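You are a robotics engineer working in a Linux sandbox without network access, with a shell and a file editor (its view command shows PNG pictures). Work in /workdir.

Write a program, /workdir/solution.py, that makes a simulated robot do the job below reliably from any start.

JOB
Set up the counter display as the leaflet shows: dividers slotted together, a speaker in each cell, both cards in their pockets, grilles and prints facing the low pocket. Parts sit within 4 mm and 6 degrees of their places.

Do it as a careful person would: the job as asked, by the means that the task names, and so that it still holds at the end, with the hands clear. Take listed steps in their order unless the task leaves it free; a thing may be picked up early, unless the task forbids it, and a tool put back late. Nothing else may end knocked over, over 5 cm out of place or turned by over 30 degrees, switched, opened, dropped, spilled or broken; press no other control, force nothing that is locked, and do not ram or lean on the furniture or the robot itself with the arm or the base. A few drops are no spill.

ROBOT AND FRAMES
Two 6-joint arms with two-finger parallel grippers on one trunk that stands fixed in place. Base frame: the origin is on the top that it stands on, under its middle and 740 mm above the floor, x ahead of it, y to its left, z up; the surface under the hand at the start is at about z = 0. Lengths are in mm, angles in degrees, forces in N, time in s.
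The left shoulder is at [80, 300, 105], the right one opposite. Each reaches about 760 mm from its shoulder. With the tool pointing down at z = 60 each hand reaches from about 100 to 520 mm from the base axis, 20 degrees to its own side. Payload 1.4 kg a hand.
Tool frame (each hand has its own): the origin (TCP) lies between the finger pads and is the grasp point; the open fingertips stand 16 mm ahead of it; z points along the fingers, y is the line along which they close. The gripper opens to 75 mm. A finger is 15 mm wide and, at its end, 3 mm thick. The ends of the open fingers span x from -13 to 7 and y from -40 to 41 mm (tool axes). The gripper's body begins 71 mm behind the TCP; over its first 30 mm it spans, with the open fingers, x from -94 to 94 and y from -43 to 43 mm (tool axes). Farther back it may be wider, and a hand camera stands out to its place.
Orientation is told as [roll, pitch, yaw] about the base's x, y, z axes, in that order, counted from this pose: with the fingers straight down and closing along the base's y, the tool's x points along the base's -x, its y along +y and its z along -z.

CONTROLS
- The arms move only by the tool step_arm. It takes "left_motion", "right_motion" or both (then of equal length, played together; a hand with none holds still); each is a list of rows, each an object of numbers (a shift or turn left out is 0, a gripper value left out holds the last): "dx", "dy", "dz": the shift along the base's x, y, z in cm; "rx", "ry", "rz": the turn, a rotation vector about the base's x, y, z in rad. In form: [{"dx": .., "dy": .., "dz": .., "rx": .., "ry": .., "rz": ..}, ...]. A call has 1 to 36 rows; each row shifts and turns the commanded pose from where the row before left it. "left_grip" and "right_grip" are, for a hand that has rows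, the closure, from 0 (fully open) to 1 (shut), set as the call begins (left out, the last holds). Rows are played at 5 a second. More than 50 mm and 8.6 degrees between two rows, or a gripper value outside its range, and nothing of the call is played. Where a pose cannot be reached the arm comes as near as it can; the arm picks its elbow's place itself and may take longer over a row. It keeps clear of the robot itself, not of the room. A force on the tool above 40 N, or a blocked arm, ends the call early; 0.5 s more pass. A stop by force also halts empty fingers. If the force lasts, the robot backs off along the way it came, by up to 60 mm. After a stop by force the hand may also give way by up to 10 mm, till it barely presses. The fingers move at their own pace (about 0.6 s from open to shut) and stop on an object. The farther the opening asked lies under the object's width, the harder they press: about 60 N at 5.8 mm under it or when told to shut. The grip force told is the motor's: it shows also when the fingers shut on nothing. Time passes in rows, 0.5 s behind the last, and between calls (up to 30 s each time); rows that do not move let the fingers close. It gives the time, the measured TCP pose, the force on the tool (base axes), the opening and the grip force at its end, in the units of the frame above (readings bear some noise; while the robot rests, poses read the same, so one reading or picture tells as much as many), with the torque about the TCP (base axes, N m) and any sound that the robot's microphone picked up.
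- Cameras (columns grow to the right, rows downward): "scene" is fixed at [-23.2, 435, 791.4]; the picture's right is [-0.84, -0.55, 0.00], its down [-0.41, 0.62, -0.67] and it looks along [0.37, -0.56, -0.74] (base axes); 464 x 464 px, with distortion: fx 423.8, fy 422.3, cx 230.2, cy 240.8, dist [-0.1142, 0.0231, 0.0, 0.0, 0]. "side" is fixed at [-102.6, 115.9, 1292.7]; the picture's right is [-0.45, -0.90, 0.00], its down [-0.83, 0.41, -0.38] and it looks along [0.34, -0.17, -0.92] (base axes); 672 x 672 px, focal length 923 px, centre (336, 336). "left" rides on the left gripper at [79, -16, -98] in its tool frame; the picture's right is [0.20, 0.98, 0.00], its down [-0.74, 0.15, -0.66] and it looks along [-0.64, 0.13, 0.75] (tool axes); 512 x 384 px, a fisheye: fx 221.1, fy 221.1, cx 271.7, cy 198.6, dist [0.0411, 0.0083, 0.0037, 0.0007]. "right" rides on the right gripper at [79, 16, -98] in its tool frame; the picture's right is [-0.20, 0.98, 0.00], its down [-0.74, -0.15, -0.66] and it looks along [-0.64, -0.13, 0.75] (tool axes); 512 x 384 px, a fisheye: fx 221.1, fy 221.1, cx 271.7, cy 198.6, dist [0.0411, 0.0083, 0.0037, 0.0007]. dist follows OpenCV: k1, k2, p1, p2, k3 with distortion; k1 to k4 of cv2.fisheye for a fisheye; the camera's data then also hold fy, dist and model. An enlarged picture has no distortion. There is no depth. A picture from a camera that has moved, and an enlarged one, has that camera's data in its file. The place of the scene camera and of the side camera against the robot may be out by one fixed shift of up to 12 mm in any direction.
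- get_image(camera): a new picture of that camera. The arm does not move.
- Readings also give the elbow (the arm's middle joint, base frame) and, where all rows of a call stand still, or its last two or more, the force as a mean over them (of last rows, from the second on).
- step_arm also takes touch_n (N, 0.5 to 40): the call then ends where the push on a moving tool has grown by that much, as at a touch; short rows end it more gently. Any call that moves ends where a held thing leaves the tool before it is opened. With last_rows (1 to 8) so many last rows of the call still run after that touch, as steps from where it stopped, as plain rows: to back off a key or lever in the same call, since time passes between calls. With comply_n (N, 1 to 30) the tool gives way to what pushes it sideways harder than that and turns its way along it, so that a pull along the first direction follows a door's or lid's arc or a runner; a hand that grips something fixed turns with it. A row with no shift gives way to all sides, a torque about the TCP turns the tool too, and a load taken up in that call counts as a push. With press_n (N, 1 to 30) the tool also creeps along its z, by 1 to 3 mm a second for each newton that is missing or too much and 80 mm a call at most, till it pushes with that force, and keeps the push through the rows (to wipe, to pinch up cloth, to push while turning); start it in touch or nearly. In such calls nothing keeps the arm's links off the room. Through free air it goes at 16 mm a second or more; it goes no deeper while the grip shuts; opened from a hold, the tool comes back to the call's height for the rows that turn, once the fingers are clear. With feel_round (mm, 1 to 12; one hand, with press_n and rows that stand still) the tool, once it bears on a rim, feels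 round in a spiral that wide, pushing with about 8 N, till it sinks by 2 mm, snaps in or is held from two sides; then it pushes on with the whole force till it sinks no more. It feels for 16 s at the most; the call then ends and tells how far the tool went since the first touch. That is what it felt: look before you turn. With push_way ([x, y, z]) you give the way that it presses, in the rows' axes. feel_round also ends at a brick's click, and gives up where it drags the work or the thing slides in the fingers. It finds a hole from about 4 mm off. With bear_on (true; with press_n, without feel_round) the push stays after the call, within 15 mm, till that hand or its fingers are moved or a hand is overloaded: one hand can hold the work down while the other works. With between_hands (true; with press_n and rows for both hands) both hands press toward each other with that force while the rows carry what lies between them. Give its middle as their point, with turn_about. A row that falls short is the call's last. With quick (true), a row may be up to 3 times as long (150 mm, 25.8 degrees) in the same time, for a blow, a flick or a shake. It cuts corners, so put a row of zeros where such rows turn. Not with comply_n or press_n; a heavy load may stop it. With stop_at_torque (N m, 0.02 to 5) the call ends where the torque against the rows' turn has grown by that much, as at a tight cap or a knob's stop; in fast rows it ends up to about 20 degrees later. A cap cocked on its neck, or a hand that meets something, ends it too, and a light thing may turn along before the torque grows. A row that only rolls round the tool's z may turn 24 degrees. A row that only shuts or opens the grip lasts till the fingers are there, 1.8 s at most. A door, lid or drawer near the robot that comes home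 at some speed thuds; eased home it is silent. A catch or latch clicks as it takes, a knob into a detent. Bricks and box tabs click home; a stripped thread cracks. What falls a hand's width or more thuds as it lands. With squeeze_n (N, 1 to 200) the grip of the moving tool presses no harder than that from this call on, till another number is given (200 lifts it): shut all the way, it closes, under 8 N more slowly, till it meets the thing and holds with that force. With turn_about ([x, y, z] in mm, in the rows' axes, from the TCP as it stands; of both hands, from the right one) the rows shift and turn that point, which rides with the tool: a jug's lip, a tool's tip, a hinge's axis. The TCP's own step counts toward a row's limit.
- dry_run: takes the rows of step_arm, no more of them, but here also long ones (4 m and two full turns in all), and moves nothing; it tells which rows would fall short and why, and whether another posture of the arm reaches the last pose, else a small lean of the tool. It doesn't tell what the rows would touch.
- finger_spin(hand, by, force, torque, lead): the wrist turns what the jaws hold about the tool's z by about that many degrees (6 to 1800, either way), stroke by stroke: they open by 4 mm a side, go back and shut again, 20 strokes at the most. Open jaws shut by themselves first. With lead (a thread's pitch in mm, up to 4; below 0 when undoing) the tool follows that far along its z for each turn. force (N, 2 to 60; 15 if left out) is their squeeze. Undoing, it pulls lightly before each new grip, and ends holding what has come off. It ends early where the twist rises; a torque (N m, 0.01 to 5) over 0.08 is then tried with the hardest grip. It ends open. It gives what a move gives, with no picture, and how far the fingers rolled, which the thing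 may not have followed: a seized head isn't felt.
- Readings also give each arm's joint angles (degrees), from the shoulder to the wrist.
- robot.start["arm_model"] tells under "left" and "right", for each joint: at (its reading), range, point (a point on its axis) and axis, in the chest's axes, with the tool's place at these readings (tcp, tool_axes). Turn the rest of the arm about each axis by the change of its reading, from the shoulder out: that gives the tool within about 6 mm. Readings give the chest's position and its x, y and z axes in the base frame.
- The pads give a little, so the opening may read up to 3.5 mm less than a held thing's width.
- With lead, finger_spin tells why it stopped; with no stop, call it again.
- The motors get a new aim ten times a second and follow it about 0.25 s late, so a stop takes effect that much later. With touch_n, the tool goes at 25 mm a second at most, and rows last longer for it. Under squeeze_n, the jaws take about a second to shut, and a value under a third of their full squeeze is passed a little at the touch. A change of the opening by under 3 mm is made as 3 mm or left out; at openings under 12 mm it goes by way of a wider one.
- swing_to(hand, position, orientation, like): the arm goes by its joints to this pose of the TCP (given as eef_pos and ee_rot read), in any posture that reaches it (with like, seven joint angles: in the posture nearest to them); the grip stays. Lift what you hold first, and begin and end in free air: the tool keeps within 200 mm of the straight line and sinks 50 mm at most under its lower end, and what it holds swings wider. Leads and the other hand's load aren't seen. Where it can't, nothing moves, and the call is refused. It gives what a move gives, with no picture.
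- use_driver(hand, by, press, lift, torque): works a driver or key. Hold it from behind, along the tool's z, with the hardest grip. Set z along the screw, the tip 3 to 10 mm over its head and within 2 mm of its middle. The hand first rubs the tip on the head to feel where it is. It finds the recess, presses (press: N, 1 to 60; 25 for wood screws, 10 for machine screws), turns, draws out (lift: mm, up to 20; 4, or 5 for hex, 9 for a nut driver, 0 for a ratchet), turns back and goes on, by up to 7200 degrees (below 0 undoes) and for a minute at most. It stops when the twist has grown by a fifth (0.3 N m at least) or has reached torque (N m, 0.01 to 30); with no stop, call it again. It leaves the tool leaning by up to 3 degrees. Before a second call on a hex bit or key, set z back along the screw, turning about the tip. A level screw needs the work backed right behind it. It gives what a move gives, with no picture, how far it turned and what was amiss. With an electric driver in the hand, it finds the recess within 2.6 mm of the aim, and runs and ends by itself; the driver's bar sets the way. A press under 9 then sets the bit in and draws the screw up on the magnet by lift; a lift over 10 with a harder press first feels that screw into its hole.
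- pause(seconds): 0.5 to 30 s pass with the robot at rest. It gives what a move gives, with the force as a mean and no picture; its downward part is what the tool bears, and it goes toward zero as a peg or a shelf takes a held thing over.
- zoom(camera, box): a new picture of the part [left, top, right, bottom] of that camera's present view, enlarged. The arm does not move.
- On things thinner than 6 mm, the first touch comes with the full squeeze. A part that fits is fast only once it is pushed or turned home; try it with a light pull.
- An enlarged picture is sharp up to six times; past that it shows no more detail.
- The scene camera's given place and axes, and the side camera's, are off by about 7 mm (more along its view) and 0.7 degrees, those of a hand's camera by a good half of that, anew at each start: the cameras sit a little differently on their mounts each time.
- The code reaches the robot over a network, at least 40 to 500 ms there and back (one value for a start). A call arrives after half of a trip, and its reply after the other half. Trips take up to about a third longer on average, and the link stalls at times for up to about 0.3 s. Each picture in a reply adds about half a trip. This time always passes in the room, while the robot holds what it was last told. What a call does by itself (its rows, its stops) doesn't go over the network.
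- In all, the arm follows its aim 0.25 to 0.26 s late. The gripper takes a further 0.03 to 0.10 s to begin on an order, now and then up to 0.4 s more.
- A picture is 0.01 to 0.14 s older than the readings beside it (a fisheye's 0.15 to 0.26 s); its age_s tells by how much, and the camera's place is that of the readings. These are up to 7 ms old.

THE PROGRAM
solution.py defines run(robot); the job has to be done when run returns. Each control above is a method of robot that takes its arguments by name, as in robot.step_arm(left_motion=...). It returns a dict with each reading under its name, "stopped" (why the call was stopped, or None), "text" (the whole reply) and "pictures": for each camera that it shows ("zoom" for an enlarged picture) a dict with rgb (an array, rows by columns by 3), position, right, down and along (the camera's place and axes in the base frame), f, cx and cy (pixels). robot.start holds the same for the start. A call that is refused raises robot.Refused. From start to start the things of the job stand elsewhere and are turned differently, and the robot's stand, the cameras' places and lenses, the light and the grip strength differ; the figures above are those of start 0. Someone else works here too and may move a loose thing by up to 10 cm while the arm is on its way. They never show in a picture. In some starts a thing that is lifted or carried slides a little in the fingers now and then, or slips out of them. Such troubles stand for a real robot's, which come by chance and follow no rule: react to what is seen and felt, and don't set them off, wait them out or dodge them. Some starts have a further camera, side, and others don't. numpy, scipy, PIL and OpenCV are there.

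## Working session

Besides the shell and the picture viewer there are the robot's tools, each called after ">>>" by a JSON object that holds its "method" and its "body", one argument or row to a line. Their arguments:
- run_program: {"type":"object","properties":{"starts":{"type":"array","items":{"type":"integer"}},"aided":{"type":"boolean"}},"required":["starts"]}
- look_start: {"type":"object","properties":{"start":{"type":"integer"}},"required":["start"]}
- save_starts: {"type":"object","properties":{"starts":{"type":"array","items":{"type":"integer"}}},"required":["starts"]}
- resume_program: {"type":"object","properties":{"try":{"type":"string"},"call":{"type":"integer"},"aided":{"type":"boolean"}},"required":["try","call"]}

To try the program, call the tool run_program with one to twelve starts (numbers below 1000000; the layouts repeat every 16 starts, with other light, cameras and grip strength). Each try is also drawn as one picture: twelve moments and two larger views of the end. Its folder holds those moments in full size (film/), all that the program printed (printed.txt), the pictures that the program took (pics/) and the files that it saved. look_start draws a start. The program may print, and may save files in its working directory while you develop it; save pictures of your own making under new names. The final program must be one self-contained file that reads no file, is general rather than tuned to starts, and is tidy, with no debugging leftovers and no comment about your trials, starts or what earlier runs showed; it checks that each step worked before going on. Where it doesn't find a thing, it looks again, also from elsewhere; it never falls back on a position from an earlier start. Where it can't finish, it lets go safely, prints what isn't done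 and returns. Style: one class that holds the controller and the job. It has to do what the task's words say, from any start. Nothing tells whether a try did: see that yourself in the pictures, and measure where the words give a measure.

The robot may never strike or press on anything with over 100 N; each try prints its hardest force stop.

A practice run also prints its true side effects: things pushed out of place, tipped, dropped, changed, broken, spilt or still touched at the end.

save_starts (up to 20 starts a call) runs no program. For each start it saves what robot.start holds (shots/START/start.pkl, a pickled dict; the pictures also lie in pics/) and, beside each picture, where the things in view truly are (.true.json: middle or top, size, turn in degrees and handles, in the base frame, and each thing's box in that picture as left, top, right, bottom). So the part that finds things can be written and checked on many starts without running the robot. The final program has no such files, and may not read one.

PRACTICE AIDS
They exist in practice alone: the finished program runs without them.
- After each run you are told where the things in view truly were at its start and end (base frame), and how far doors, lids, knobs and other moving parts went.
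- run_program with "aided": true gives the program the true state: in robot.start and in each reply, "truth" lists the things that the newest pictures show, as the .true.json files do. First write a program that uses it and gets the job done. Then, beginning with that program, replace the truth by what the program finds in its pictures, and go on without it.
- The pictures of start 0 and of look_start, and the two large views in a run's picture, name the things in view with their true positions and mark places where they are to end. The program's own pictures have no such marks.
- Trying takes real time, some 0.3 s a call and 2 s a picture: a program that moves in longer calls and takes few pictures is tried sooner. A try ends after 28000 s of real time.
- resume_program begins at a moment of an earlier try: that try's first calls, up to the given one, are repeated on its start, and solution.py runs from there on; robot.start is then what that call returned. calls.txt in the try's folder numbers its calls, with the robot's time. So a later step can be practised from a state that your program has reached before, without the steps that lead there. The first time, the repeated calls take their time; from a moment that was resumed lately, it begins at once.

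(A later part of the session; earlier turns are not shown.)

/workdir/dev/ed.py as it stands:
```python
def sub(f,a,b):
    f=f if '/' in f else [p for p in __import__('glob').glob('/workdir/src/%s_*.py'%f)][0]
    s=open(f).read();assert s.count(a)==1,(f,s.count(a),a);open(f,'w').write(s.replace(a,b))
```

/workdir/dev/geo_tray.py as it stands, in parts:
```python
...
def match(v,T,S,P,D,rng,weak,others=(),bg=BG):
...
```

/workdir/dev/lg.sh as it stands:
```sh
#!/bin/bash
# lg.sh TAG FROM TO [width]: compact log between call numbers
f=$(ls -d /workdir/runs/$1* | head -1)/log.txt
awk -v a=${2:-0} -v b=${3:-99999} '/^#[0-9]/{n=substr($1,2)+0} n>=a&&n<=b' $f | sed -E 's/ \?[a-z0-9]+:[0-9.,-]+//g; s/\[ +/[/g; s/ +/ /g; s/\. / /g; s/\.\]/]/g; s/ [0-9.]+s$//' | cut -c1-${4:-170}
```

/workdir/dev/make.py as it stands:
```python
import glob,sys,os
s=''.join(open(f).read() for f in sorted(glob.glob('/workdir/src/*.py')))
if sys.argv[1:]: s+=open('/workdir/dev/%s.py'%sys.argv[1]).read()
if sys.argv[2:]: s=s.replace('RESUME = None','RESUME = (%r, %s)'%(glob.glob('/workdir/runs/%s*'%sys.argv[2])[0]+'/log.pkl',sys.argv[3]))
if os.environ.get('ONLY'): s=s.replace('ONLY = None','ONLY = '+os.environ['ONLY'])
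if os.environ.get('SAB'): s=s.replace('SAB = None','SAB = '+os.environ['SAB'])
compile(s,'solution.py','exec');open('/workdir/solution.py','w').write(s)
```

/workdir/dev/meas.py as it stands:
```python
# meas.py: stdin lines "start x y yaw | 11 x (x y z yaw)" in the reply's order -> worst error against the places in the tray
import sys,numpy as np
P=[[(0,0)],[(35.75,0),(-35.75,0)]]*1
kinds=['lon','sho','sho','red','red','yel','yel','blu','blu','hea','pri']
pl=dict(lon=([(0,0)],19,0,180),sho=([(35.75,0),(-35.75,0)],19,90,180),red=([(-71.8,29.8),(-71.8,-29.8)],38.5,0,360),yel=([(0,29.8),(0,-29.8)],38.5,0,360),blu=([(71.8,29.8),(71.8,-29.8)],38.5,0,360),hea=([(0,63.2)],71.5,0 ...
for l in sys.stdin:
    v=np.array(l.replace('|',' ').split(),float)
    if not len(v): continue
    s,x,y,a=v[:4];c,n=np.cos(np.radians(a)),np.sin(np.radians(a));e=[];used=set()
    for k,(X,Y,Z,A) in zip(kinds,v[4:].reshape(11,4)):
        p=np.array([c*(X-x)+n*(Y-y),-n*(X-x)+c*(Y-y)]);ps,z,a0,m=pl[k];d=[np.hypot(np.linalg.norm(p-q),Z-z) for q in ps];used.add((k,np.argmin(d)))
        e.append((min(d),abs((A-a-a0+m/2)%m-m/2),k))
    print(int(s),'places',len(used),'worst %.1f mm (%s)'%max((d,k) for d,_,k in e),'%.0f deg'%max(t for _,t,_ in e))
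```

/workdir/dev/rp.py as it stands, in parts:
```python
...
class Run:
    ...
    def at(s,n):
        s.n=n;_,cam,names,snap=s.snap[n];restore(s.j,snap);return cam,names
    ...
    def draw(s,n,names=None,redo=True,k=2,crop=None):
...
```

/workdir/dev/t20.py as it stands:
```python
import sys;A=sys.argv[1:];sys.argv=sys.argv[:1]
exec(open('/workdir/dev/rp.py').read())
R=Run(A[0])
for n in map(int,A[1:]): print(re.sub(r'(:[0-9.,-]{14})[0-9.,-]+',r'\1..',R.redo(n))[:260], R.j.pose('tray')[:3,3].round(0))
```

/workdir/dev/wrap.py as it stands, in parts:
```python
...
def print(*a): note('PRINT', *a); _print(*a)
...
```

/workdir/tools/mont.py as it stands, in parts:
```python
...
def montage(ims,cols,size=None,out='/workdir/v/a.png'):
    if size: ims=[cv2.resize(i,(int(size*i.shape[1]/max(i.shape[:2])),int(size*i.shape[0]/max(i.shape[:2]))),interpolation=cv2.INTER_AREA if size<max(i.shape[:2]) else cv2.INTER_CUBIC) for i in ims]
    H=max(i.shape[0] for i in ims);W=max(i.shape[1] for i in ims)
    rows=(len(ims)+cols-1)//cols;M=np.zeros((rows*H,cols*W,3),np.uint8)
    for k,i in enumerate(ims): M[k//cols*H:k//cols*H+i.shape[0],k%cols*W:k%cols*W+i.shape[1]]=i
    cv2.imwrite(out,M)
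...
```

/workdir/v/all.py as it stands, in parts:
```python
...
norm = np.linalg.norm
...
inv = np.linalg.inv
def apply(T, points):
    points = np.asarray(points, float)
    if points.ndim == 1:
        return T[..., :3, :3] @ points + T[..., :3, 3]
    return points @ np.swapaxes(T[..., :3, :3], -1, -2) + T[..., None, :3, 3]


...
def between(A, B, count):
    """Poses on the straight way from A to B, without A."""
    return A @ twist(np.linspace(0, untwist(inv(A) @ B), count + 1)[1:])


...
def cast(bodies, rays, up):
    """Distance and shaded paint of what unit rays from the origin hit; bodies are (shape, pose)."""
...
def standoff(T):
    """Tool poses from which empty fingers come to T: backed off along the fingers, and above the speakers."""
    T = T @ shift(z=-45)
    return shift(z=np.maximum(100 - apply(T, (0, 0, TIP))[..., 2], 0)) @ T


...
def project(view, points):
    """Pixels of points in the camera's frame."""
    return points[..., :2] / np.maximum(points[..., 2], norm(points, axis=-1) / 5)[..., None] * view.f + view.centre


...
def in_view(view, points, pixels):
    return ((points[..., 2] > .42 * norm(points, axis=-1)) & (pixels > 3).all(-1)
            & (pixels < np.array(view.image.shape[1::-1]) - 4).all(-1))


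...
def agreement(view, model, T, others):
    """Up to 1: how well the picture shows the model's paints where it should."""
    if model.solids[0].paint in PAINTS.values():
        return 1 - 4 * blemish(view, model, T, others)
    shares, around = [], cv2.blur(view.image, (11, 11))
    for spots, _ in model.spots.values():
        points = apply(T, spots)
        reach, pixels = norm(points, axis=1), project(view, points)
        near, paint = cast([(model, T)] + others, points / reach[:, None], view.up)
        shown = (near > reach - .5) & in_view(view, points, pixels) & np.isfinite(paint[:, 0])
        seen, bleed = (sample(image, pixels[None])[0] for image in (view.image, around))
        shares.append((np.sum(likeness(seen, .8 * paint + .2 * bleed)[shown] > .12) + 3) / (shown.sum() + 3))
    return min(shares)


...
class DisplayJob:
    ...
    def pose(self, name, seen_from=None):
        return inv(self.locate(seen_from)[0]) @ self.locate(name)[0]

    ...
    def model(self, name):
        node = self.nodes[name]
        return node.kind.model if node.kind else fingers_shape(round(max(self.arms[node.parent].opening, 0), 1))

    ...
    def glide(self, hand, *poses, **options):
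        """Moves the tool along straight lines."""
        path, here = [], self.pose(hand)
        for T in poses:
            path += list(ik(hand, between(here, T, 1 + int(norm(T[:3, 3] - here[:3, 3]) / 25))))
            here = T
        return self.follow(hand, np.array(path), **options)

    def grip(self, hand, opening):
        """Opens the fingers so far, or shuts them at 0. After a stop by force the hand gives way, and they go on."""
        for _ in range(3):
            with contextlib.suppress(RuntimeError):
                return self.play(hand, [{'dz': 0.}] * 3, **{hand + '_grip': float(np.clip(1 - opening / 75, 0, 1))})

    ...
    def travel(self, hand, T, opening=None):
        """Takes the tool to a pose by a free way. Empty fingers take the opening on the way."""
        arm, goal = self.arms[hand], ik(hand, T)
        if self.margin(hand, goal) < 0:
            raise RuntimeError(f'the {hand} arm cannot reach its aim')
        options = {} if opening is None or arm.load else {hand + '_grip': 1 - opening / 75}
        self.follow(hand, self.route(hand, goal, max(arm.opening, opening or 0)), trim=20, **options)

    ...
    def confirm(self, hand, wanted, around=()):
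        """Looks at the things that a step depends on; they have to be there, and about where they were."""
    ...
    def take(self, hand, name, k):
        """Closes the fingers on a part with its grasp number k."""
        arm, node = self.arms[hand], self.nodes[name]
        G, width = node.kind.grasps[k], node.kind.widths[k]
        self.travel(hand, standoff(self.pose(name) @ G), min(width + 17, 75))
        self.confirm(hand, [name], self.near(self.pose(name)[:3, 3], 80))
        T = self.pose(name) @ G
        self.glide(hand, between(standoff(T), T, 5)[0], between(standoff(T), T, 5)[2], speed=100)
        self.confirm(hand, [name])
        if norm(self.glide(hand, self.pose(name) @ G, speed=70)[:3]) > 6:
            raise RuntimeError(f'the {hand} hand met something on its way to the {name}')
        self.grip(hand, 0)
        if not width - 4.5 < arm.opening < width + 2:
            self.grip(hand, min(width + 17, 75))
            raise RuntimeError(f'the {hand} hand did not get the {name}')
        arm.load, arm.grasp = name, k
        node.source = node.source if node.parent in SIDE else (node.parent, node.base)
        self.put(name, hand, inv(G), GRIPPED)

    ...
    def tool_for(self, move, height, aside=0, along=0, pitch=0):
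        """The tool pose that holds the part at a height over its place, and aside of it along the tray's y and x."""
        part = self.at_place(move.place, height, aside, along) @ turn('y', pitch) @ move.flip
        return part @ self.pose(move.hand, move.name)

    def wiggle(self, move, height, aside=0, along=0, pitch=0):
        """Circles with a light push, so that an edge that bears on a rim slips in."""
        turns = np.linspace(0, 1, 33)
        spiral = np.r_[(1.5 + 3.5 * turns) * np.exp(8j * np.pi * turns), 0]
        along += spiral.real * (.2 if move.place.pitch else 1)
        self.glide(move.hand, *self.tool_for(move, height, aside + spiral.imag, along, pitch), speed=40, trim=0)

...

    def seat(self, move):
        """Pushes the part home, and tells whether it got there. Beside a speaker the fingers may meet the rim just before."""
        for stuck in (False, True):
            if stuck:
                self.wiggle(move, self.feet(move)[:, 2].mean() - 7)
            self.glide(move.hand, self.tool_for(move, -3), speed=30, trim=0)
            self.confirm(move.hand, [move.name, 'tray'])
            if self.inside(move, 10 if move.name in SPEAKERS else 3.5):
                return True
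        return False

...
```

View /workdir/v/a.png

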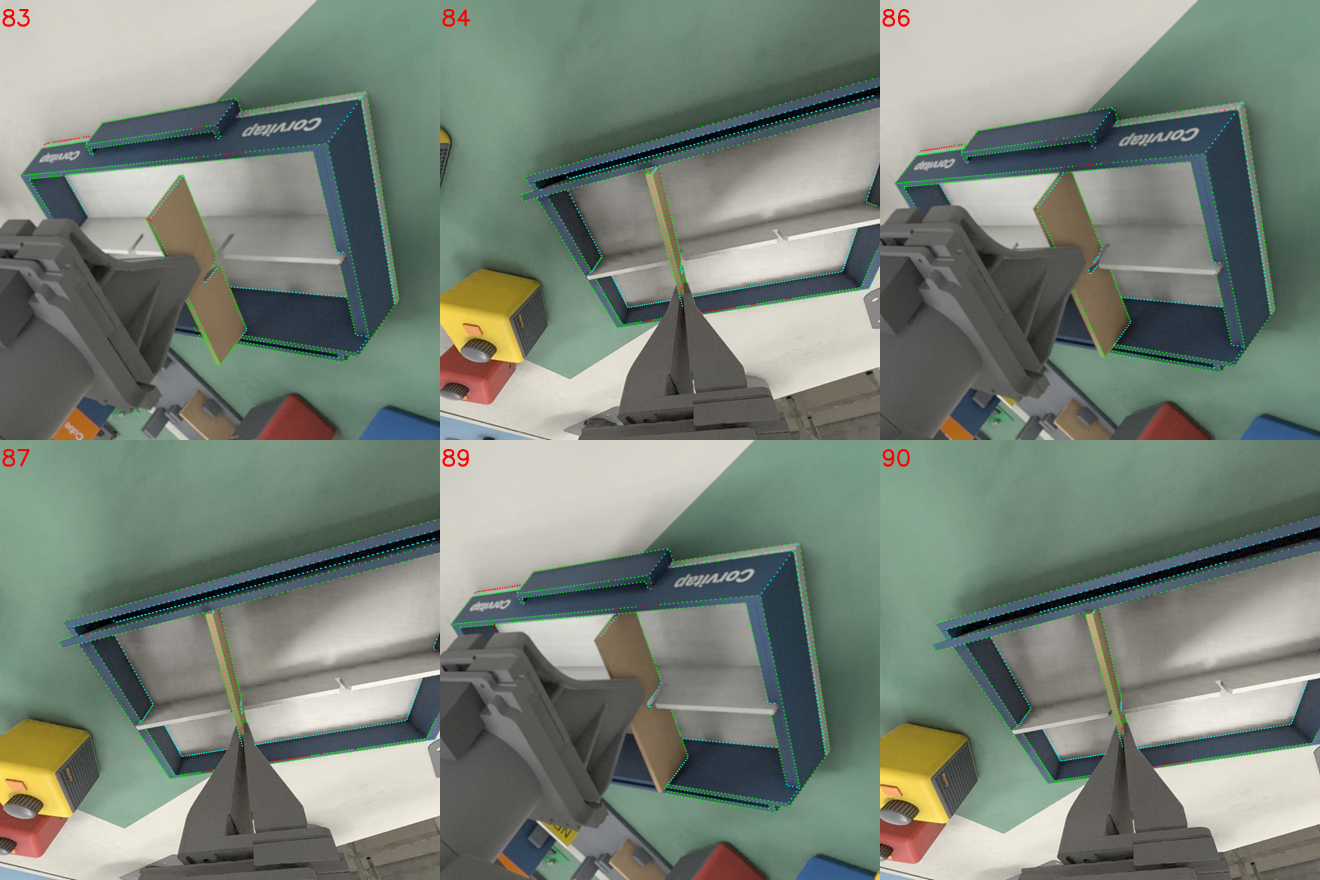

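```bash
cd /workdir; cat > dev/sho.py <<'E'
import re,glob,sys
for tag in sys.argv[1:]:
  for f in sorted(glob.glob('/workdir/runs/%s*/log.txt'%tag)):
    L=open(f).read().split('\n');out=[];cur=None;name=None;prev=''
    for l in L:
        if 'STAGE' in l: cur=[]
        m=re.match(r'plan (\w+)',l)
        if m: name=m[1]
        if name=='short':
            m=re.match(r'\s+feet x (\S+) y (\S+) (\S+) z (\S+)\.\.(\S+)',l)
            if m:
                y=(float(m[2])+float(m[3]))/2;z=float(m[5])
                if z<29 and not prev.endswith('contact'): cur.append('%.1f@%.0f'%(y,z))
            if 'feet final' in l or 'Trouble' in l: out.append(' '.join(cur[:7]))
        prev=l if tag<'034' else ''
    print(f[14:26],' | '.join(out))
E
python3 dev/sho.py 028 030 034
```

```text
028_start25/  | 0.8@20 -0.1@0 |  | 0.1@21 -0.0@1
028_start34/ 0.3@20 0.8@1 | 0.1@20 0.2@1
028_start39/ -0.2@20 -0.3@0 | 0.4@21 -0.3@0
028_start5/l -0.2@20 0.1@0 | 0.3@21 0.4@0
030_start100 1.3@21 0.2@0 | -0.1@19 -1.2@0
030_start101 0.1@20 0.0@0 | 0.0@21 -0.5@0
030_start102 1.1@20 1.0@0 | -0.0@20 0.0@1
030_start103 -0.6@21 -0.8@0 | 0.5@20 -0.1@0
030_start104 -0.9@20 -0.9@1 | 0.1@20 -0.8@0
030_start105 -0.4@21 0.0@0 | 0.6@21 0.7@0
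030_start106 1.7@22 1.2@0 | 1.5@20 2.8@14 3.8@14 0.9@20 0.8@0
030_start107 -0.8@21 0.1@0 | -0.1@21 -0.1@0
030_start108 -0.5@22 -0.1@1 | 0.2@20 0.0@1
030_start109 0.9@21 0.2@1 | 0.1@21 -0.1@1
030_start110 -0.7@20 -0.5@0 | 1.4@21 0.7@1
030_start111 0.4@20 1.0@-0 | 0.4@20 -0.2@0
034_start200 -1.1@20 -1.2@0 | 0.7@19 0.9@0
034_start201 -1.2@20 -0.3@0 | 0.9@20 0.9@0
034_start202 -0.9@21 -1.0@0 | 0.4@21 -0.5@1
034_start203 -2.0@22 -4.1@15 -4.3@15 -1.4@20 -1.1@0 | 1.2@19 -0.5@-0
034_start204 -1.4@21 -0.2@0 | 0.8@21 0.5@1
034_start205 -0.3@22 -0.1@1 | 0.7@20 0.4@1
034_start206 0.0@21 -0.3@0 | -0.2@21 0.9@0
034_start207 -3.4@20 -4.0@16 -2.6@16 -3.6@20 -4.8@16 -4.2@16 -3.8@16 | -2.2@21 -1.6@15 1.2@1 | 0.8@20 0.8@0
034_start208 0.5@21 0.7@1 | 0.2@21 -0.9@0
034_start209 -0.0@21 0.4@0 | 0.5@20 -0.1@0
034_start210 -0.4@21 -0.5@0 | 1.1@22 0.8@0
034_start211 -1.5@28 -2.3@21 -1.1@1 | 0.0@20 -0.5@1
```

```bash
cd /workdir; python3 - <<'E'
exec(open('dev/ed.py').read())
sub('h','''    def seat(self, move):
''','''    def line_up(self, move):
        """A short divider that hangs between the walls has yet to find the long one's slot."""
        for _ in range(3):
            feet = self.feet(move)
            if abs(feet[:, 1].mean()) < 1.1 and feet[:, 2].min() > 17:
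                return
            self.glide(move.hand, self.tool_for(move, 20), speed=40)
            self.confirm(move.hand, [move.name, 'tray'])

    def seat(self, move):
''')
sub('h','''            if stuck:
                self.wiggle(move, self.feet''','''            if move.name.startswith('short'):
                self.line_up(move)
            elif stuck:
                self.wiggle(move, self.feet''')
E
grep STAGE runs/034_start207/log.txt | head -8 | tr '\n' ' '; grep STAGE runs/034_start203/log.txt | head -8 | tr '\n' ' '; echo; bash dev/lg.sh 034_start208 283 302 170; echo ...; bash dev/lg.sh 034_start208 346 362 170; echo; bash dev/lg.sh 034_start209 171 194 150
```

```text
#13 STAGE #24 STAGE #32 STAGE #60 STAGE #69 STAGE #188 STAGE #218 STAGE #227 STAGE #13 STAGE #24 STAGE #32 STAGE #58 STAGE #67 STAGE #108 STAGE #117 STAGE #139 STAGE 
#283 look right !tra:68.7,71.7/115 !lon:53.7,52.6/57 sho2:48.4,75.4,71.4/81 yel1:88.9,89.9/98 yel2:72.9,73.9,79.9/109(22) blu1:90.9,93.9/79 blu2:96.9,91.9/117
 feet final [0.03 -0.83 -0.93 0.86 0.31 0.01]
#283 STAGE
plan header card None
plan header card ('13.5', 'right', 122, 'stop')
#284 l to [268 377 237] miss [1.6 0.6 -3.6] 0.8 F [1 -0 0] 
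#285 r to [182 -387 172] miss [-1.2 -0.6 3.6] 0.7 F [2 0 2] 
#286 look right rac:90.9,90.9/306 hea:95.6,96.7/553 pri:97.9/242
#287 r to [197 -385 145] miss [0.2 0.7 0.3] 0.6 F [-1 -2 2] 
#288 look right hea:95.7,94.7/634
#289 r to [206 -385 128] miss [0.9 0.7 -0.8] 0.5 F [-2 -2 2] 
#290 r grip 0 -> 2.1 60.4
#291 r to [207 -385 181] miss [0.4 1.1 -2 ] 0.4 F [-1 -0 -3] 
#292 look right hea:94.8,93.7/424
#292 STAGE
plan header card None
plan header card ('12.7', 'right', 186, 'stop')
#293 r to [310 37 261] miss [-0.9 1.9 1.9] 0.5 F [-2 -3 -3] 
#294 look right hea:90.7,92.7/470(23)
#295 l to [359 184 252] miss [0.7 -2.2 1.9] 0.4 F [-1 1 -1] 
#296 look left !hea:96.1,92.1/302
PRINT Trouble: the header card is not seen where it should be.
#296 RECOVER
#297 r grip 0 -> 2.0 59.8
#298 l to [346 215 282] miss [-1.2 0.8 -2 ] 0.5 F [-2 -2 -4] 
#299 l to [245 205 281] miss [0.4 0.2 0.2] 0.6 F [-0 -1 0] 
 watch left ['header card']
#300 look left hea:96.8,95.8/767(12)
#300 STAGE
plan header card None
plan header card ('12.6', 'right', 186, 'stop')
#301 l to [267 378 241] miss [0.3 2.9 0.9] 0.3 F [-1 -0 -3] 
#302 r to [310 34 260] miss [-0.1 -0.2 -1.6] 0.4 F [-0 2 -1] 
...
#346 look right tra:90.7,90.7/134 hea:99.8/438
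#347 look left tra:73.8,74.8/259 hea:79.3,82.3,75.3/175
 feet x -0.0 y 0.0 -0.8 z 29.3..32.9
#348 l to [154 -49 88] miss [1 0.3 2.8] 0.5 F [-1 -3 4] contact
#349 look right tra:91.9,90.9/143 hea:100.6/373
#350 look left !tra:55.7,55.7/279 red1:79.9,77.9,78.9/109 !red2:41.9,46.9,49.9/107 yel1:70.9,77.9,88.9/66 yel2:82.9,84.9/67 blu1:85.7,87.7/78(28) blu2:62.7,79.6,77.7/37(1
 feet x 1.5 y 0.4 -1.0 z -0.5..2.0
#351 l grip 18.0 -> 18.0 0.1
#352 l to [132 -51 125] miss [0.3 1.3 -2.2] 0.3 F [1 4 -2] 
#353 look right tra:91.9,91.9/165 hea:99.6/462 lon:91.5,90.6/131 !sho1:13.4,18.4,21.4/39 sho2:77.9,90.9/39 red1:90.9,91.9/82 !red2:54.9,51.9,55.9/106 yel1:79.9,76.9,58.9/
#354 look left !tra:62.5,60.5/265 !hea:80.1,64.1,49.2/431 red1:97.9,97.9/86 red2:38.9,44.9,65.9/100(32) yel1:85.8,87.8/62 yel2:96.9,97.9/56 blu1:81.6,88.6/43 !blu2:48.7/2
 feet final [0.88 -0.24 -0.09 0.02 0.27 -0.05]
#354 STAGE
plan price card None
plan price card ('10.6', 'right', 213, 'stop')
PRINT Trouble: the left arm finds no free way.
#354 RECOVER
#355 l to [116 -54 155] miss [1 -0.2 1.7] 0.5 F [1 3 -2] 
#355 STAGE
plan price card None
plan price card ('10.8', 'right', 141, 'stop')
#356 l to [269 376 244] miss [2.5 -0.2 3.3] 0.4 F [2 -0 3] 
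#357 r to [279 -320 114] miss [-1.9 0.2 1.2] 0.3 F [3 0 1] 
#358 look right rac:92.9,92.9/469 pri:98.9/200
#359 r to [289 -321 72] miss [-0.8 0.5 -1.2] 0.7 F [0 -1 2] 
#360 look right pri:93.9,95.9/202
#361 r to [298 -321 47] miss [1.9 0.2 0.6] 0.4 F [-1 -1 2] 
#362 r grip 0 -> 2.0 60.2

#171 look right tra:82.8,83.8/519 lon:91.9,72.9/66 sho1:81.9,81.9/59 red1:85.8,91.8/95 yel1:97.9/74 blu1:95.9,96.9/79
 feet final [-0.45 -0.4 -0.43 0.45 0.04 -0.4 ]
#171 STAGE
plan red speaker 2 ('1.1', 'right', 149, 'direct')
plan yellow speaker 2 None
plan blue speaker 2 ('0.9', 'left', 188, 'direct')
#172 r to [267 -374 238] miss [0.5 0.8 -1.6] 0.2 F [-2 1 -3] 
#173 l to [340 188 112] miss [-0.1 -0.4 -1.2] 0.1 F [-2 1 0] 
#174 look left blu2:93.9,92.9/220
#175 l to [340 179 78] miss [-1.3 0.4 1.1] 0.3 F [-0 1 2] 
#176 look left blu2:90.9,89.9/213
#177 l to [356 174 64] miss [13.5 1.2 11.5] 3.5 F [0 1 7] 
PRINT Trouble: the left hand met something on its way to the blue speaker 2.
#177 RECOVER
#178 l to [348 188 111] miss [-1.5 -0.1 -2.2] 1.9 F [0 -2 -2] 
#178 STAGE
plan red speaker 2 ('1.1', 'right', 149, 'direct')
plan yellow speaker 2 None
plan blue speaker 2 ('1.7', 'left', 188, 'direct')
#179 l to [266 374 240] miss [-1.4 -0.4 0.5] 0.9 F [0 -0 -1] 
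#180 r to [186 94 116] miss [-2.9 -1 0.5] 0.5 F [-1 -4 -2] 
#181 look right !red2:10.-14,22.-8/143 +red2:97.8,96.8
PRINT Trouble: the red speaker 2 has moved.
#181 RECOVER
#181 STAGE
plan red speaker 2 ('5.7', 'right', 149, 'direct')
plan yellow speaker 2 None
plan blue speaker 2 ('1.7', 'left', 188, 'direct')
#182 r to [268 -375 244] miss [1.8 -0.1 1.7] 0.7 F [1 -1 2] 
#183 l to [338 188 108] miss [-1.8 -0.2 -5.9] 1.2 F [-2 2 -1] 
#184 look left blu2:93.9,90.9/219(53)
#185 l to [341 172 77] miss [-0.7 -0.3 0.3] 0.2 F [1 2 2] 
#186 look left blu2:85.9,85.9/218
#187 l to [357 166 64] miss [14.1 0.1 11.5] 3.7 F [0 1 7] 
PRINT Trouble: the left hand met something on its way to the blue speaker 2.
#187 RECOVER
#188 l to [348 182 113] miss [-3.3 0.7 -0.8] 1.7 F [1 -0 -2] 
#188 STAGE
plan red speaker 2 ('5.7', 'right', 149, 'direct')
plan yellow speaker 2 None
plan blue speaker 2 ('2.4', 'left', 111, 'direct')
#189 l to [321 156 111] miss [-2.2 -1.5 -2.1] 1.0 F [2 -1 1] 
#190 look left blu2:98.9/129(30)
#191 l to [335 161 79] miss [0.1 0.2 -0.6] 0.4 F [-1 -0 2] 
#192 look left blu2:94.9,95.9/133
#193 l to [341 162 56] miss [-0.7 1.5 -1.5] 0.1 F [-2 1 1] 
#194 l grip 0 -> 53.6 55.8
```

```bash
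cd /workdir; export OMP_NUM_THREADS=1; cat > dev/t22.py <<'E'
import sys;sys.argv=sys.argv[:1]
exec(open('/workdir/dev/rp.py').read())
R=Run('034_start209');j=R.j
ims=[R.draw(n,['blue speaker 2','left fingers']) for n in (174,176,186,192)]
R.at(176);k=j.nodes['blue speaker 2'].kind;G=k.grasps[188];print(G.round(2),k.widths[188]);print(j.pose('blue speaker 2','left').round(1), j.pose('blue speaker 2').round(1))
print(j.pose('left camera','left').round(2),j.x[j.nodes['left camera'].block],j.x[j.nodes['left fingers'].block])
R=Run('034_start208');ims+=[R.draw(n) for n in (296,354)]
montage(ims,3,440)
E
rm -f v/a.png; python3 dev/t22.py | cut -c1-120
```

```text
#174 look left blu2:93.9,92.9/220 0.2s
#176 look left blu2:90.9,89.9/213 0.2s
#186 look left blu2:85.9,85.9/218 0.2s
#192 look left blu2:94.9,95.9/133 0.2s
[[-0.   -1.    0.   -0.  ]
 [-0.94  0.    0.34 -4.96]
 [-0.34  0.   -0.94 53.13]
 [ 0.    0.    0.    1.  ]] 66.0
[[ 0.  -0.9 -0.3 15.6]
 [-1.  -0.  -0.   2.4]
 [ 0.   0.3 -0.9 77.7]
 [ 0.   0.   0.   1. ]] [[ -1.    0.2   0.  344.1]
 [ -0.2  -1.   -0.  168.2]
 [  0.   -0.    1.   -0.2]
 [  0.    0.    0.    1. ]]
[[   0.21   -0.73   -0.65   83.46]
 [   0.98    0.16    0.13  -15.3 ]
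 [   0.01   -0.66    0.75 -107.35]
 [   0.      0.      0.      1.  ]] [  0.17   3.57 -10.19  -0.36  -0.08  -0.62] [ 0.07  0.02 -0.03  0.02  0.03  0.01]
#296 look left !hea:96.1,92.1/302 0.2s
#354 look left !tra:62.5,60.5/265 !hea:80.1,64.1,49.2/431 red1:97.9,97.9/86 red2:38.9,44.9,65.9/100(32) yel1:85.8,87.8/6
```

View /workdir/v/a.png

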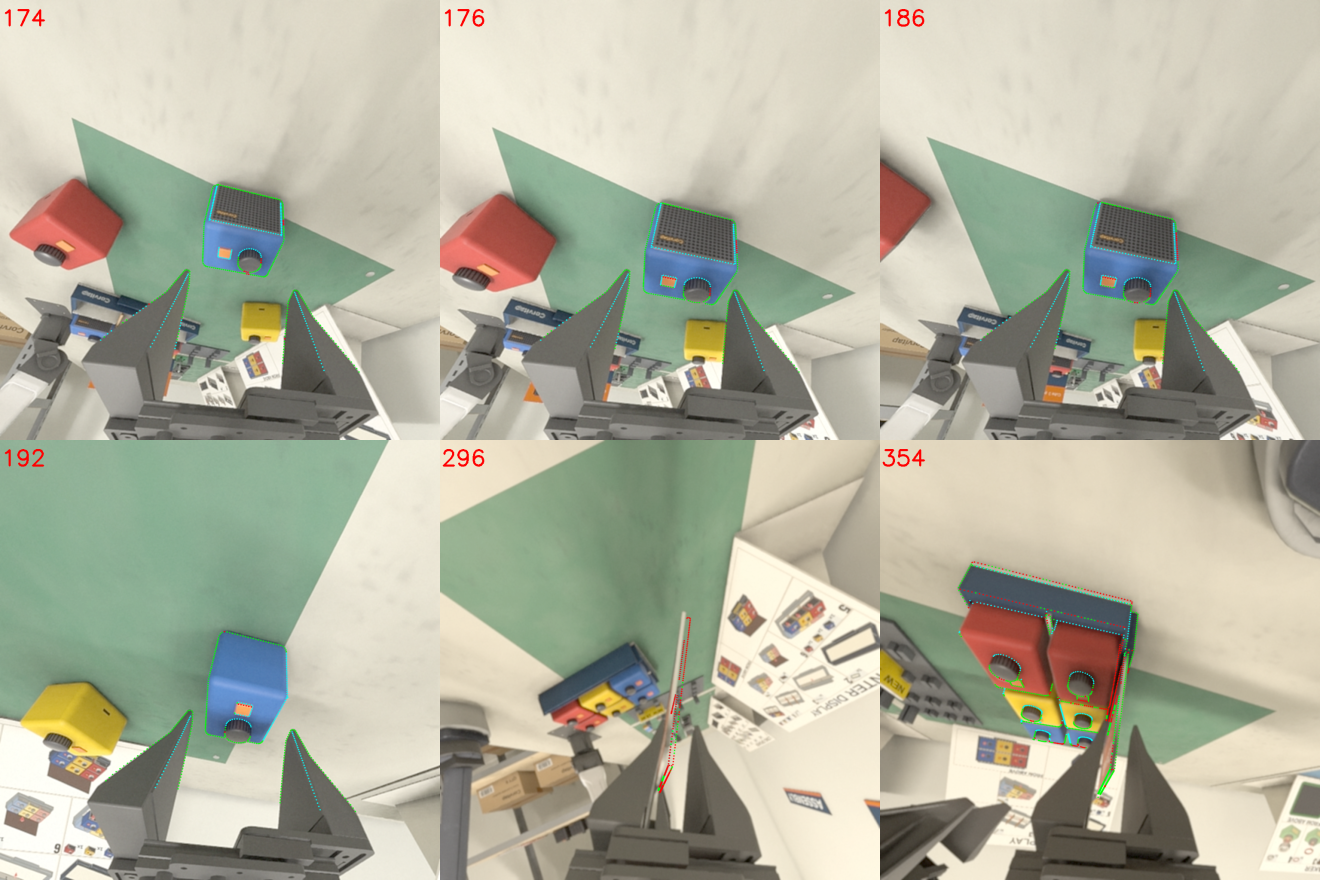

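```bash
cd /workdir; export OMP_NUM_THREADS=1; python3 - <<'E'
exec(open('dev/ed.py').read())
sub('h','''        self.travel(hand, standoff(self.pose(name) @ G), min(width + 17, 75))
        self.confirm(hand, [name], self.near(self.pose(name)[:3, 3], 80))
        T = self.pose(name) @ G
        self.glide(hand, between(standoff(T), T, 5)[0], between(standoff(T), T, 5)[2], speed=100)
        self.confirm(hand, [name])
''','''        opening = min(width + 17, 75)
        self.travel(hand, standoff(self.pose(name) @ G), opening)
        self.confirm(hand, [name], self.near(self.pose(name)[:3, 3], 80))
        for stages in ([0, 2], [2], [2]):
            T = self.pose(name) @ G
            self.glide(hand, *between(standoff(T), T, 5)[stages], speed=100)
            self.confirm(hand, [name])
            if abs((inv(G) @ self.pose(hand, name))[1, 3]) < (opening - width) / 5:
                break
''')
sub('h','''            self.grip(hand, min(width + 17, 75))
''','''            self.grip(hand, opening)
''')
sub('c','''    for spots, _ in model.spots.values():
        points = apply(T, spots)
        reach, pixels = norm(points, axis=1), project(view, points)
        near, paint = cast([(model, T)] + others, points / reach[:, None], view.up)
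        shown = (near > reach - .5) & in_view(view, points, pixels) & np.isfinite(paint[:, 0])
''','''    for spots, normals in model.spots.values():
        points = apply(T, spots)
        reach, pixels = norm(points, axis=1), project(view, points)
        near, paint = cast([(model, T)] + others, points / reach[:, None], view.up)
        front = -((normals @ T[:3, :3].T) * points).sum(1) > .12 * reach
        shown = front & (near > reach - .5) & in_view(view, points, pixels) & np.isfinite(paint[:, 0])
''')
E
python3 dev/t20.py 034_start208 286 294 296 347 354 | cut -c1-140; python3 dev/t20.py 034_start207 $(grep look runs/034_start207/log.txt | head -5 | grep -o '^#[0-9]*' | tr -d '#') | cut -c1-200;  grep look runs/034_start207/log.txt | head -5 | sed -E 's/(:[0-9.,-]{14})[0-9.,-]+/\1../g' | cut -c1-200; ONLY='[0,1]' python3 dev/make.py wrap 034_start207 69
```

```text
#286 look right rac:90.9,90.9/306 hea:95.9,96.9/553 pri:97.9/242 0.4s [ 248. -103.    0.]
#294 look right hea:90.9,92.9/470(23) 0.1s [ 248. -103.    0.]
#296 look left hea:96.9,92.9/302 0.2s [ 248. -103.    0.]
#347 look left tra:73.9,74.9/259 hea:79.9,82.9,75.9/175 0.6s [ 246. -102.    0.]
#354 look left !tra:62.9,60.9/265 hea:80.9,64.9,49.7/431 red1:96.9,97.9/84 red2:38.9,46.9,68.9/103(32) yel1:84.8,87.8/64 yel2:96.9,97.9/56 b
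#5 look right rigfin:97.9/145 +tra:88.9 +red1:90.9,99.9 +red2:90.9 +yel1:99.9,96.9 +yel2:96.9 +blu1:96.9 +blu2:95.9,45.5,43.5.. 5.7s [ 254. -118.    0.]
#7 look right rigfin:97.9/136 tra:99.9/586 red2:98.9/194 yel1:95.9,97.9/153(13) yel2:99.9/69 blu1:97.9,97.9/172(25) blu2:92.9,93.9/130 +rac:97.8,71.4,71.4.. hea:98.8/423 pri:99.9/202 lon:100.9/218 sho
#9 look right rigfin:99.9/136 rac:92.9,91.9/331 hea:99.8/583 pri:100.9/179 lon:96.9,96.9/245 sho1:100.9/127 sho2:100.9/110 red2:91.9,94.9/192(15) blu1:92.9,92.9/51 0.6s [ 247. -120.    0.]
#11 look left leffin:97.9/130 !tra:90.9/522 +tra:90.9,46.8,49.8.. rac:88.9,84.9/177 hea:98.8/176 pri:92.7,92.7/74(17) lon:99.9/90(28) red1:99.9/96 red2:82.8,81.8/187 yel1:100.9/111 yel2:97.9,97.9/187 
#13 look left leffin:99.9/136 tra:95.9,94.9/375 rac:93.9,94.9/125 hea:89.9,91.9/140 pri:100.9/24 lon:99.9/71 sho1:100.9/32 red1:14.7,99.9/145(86) red2:91.9,92.9/168 yel1:95.9,95.9/209 yel2:100.9/120 b
#5 look right rigfin:97.9/145 +tra:88.9 +red1:90.9,99.9 +red2:90.9 +yel1:99.9,96.9 +yel2:96.9 +blu1:96.9 +blu2:95.9,45.5,43.5.. 6.1s
#7 look right rigfin:97.9/136 tra:99.9/586 red2:98.9/194 yel1:95.9,97.9/153(13) yel2:99.9/69 blu1:97.9,97.9/172(25) blu2:92.9,93.9/130 +rac:97.8,71.4,71.4.. hea:98.8/423 pri:99.9/202 lon:100.9/218 sho
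#9 look right rigfin:99.9/136 rac:92.9,91.9/331 hea:99.8/583 pri:100.9/179 lon:96.9,96.9/245 sho1:100.9/127 sho2:100.8/110 red2:91.9,94.9/192(15) blu1:92.9,92.9/51 0.7s
#11 look left leffin:97.9/130 !tra:90.9/522 +tra:90.9,46.8,49.8.. rac:88.9,84.9/177 hea:98.8/176 pri:92.7,92.7/74(17) lon:99.9/90(28) red1:99.9/96 red2:82.8,81.8/187 yel1:100.9/111 yel2:97.9,97.9/187 
#13 look left leffin:99.9/136 tra:95.9,94.9/375 rac:93.9,94.9/125 hea:89.9,91.9/140 pri:100.9/24 lon:99.9/71 sho1:100.9/32 red1:14.7,99.9/145(86) red2:91.9,92.9/168 yel1:95.9,95.9/209 yel2:100.9/120 b
```

>>> {"method": "resume_program", "body": {
  "try": "034_start207",
  "call": 69
}}

```text
start 207: the program ran to its end; ended at 218 s after 66 calls; force stops 0; side effects: none; picture: runs/035_start207/film.png
truly, at the start (base frame, mm): blue display tray middle [244.0, -122.0, 21.0], turned -117.0 degrees; long divider middle [365.0, -356.0, 21.0], turned -180.0 degrees; short divider middle [436.0, -292.0, 21.0], turned -180.0 degrees; short divider middle [294.0, -292.0, 21.0], turned -180.0 degrees; small red speaker middle [435.0, -214.0, 34.0], turned -82.0 degrees; small red speaker middle [303.0, 196.0, 34.0], turned 113.0 degrees; small yellow speaker middle [425.0, 8.0, 34.0], turned -87.0 degrees; small yellow speaker middle [320.0, 78.0, 34.0], turned -56.0 degrees; small blue speaker middle [472.0, -118.0, 34.0], turned 139.0 degrees; small blue speaker middle [472.0, 124.0, 34.0], turned -167.0 degrees; header card middle [365.0, -388.0, 74.0], turned -180.0 degrees; price card middle [300.0, -324.0, 24.0], turned -180.0 degrees; circuit board middle [375.0, -495.0, 22.0], turned -93.0 degrees; leaflet middle [632.0, -140.0, 133.0], turned -90.0 degrees; battery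 pack middle [245.0, -500.0, 8.0], turned -86.0 degrees; white battery clip middle [305.0, -535.0, 7.0], turned -90.0 degrees
truly, at the end (base frame, mm): blue display tray middle [247.0, -126.0, 21.0], turned -117.0 degrees; long divider middle [247.0, -126.0, 19.0], turned -117.0 degrees; short divider middle [231.0, -159.0, 19.0], turned 153.0 degrees; short divider middle [262.0, -95.0, 19.0], turned -27.0 degrees; small red speaker middle [435.0, -214.0, 34.0], turned -82.0 degrees; small red speaker middle [303.0, 196.0, 34.0], turned 113.0 degrees; small yellow speaker middle [425.0, 8.0, 34.0], turned -87.0 degrees; small yellow speaker middle [320.0, 78.0, 34.0], turned -56.0 degrees; small blue speaker middle [472.0, -118.0, 34.0], turned 139.0 degrees; small blue speaker middle [472.0, 124.0, 34.0], turned -167.0 degrees; header card middle [250.0, -388.0, 74.0], turned 180.0 degrees; price card middle [300.0, -324.0, 24.0], turned -180.0 degrees; red wireless module middle [305.0, -468.0, 5.0], turned -90.0 degrees; battery pack middle [245.0, -500.0, 8.0], turned -86.0 degrees; white battery clip middle [305.0, -535.0, 7.0], turned -90.0 degrees; circuit board middle [375.0, -495.0, 22.0], turned -93.0 degrees
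The display is set up.
```

```bash
cd /workdir; python3 dev/sho.py 035; python3 dev/make.py; wc -l solution.py; grep -nE "open\(|pickle|import os|truth|SAB|debug|TODO|report|print\(" solution.py; grep -c '^class ' solution.py; python3 -c "
import time;t=time.time();import solution;print('import ok %.1fs'%(time.time()-t))"; cp solution.py /tmp/final_a.py; cp -r src /tmp/src_036
```

```text
035_start207 -1.4@20 -1.8@20 -0.9@20 -1.0@1 | -0.3@20 -0.4@1
1797 solution.py
1769:                print(f'Trouble: {trouble}.')
1787:        print('Not in place: ' + ', '.join(missing) + '.' if missing else 'The display is set up.')
1796:        print(f'Stopped early: {error}')
1
import ok 1.0s
```

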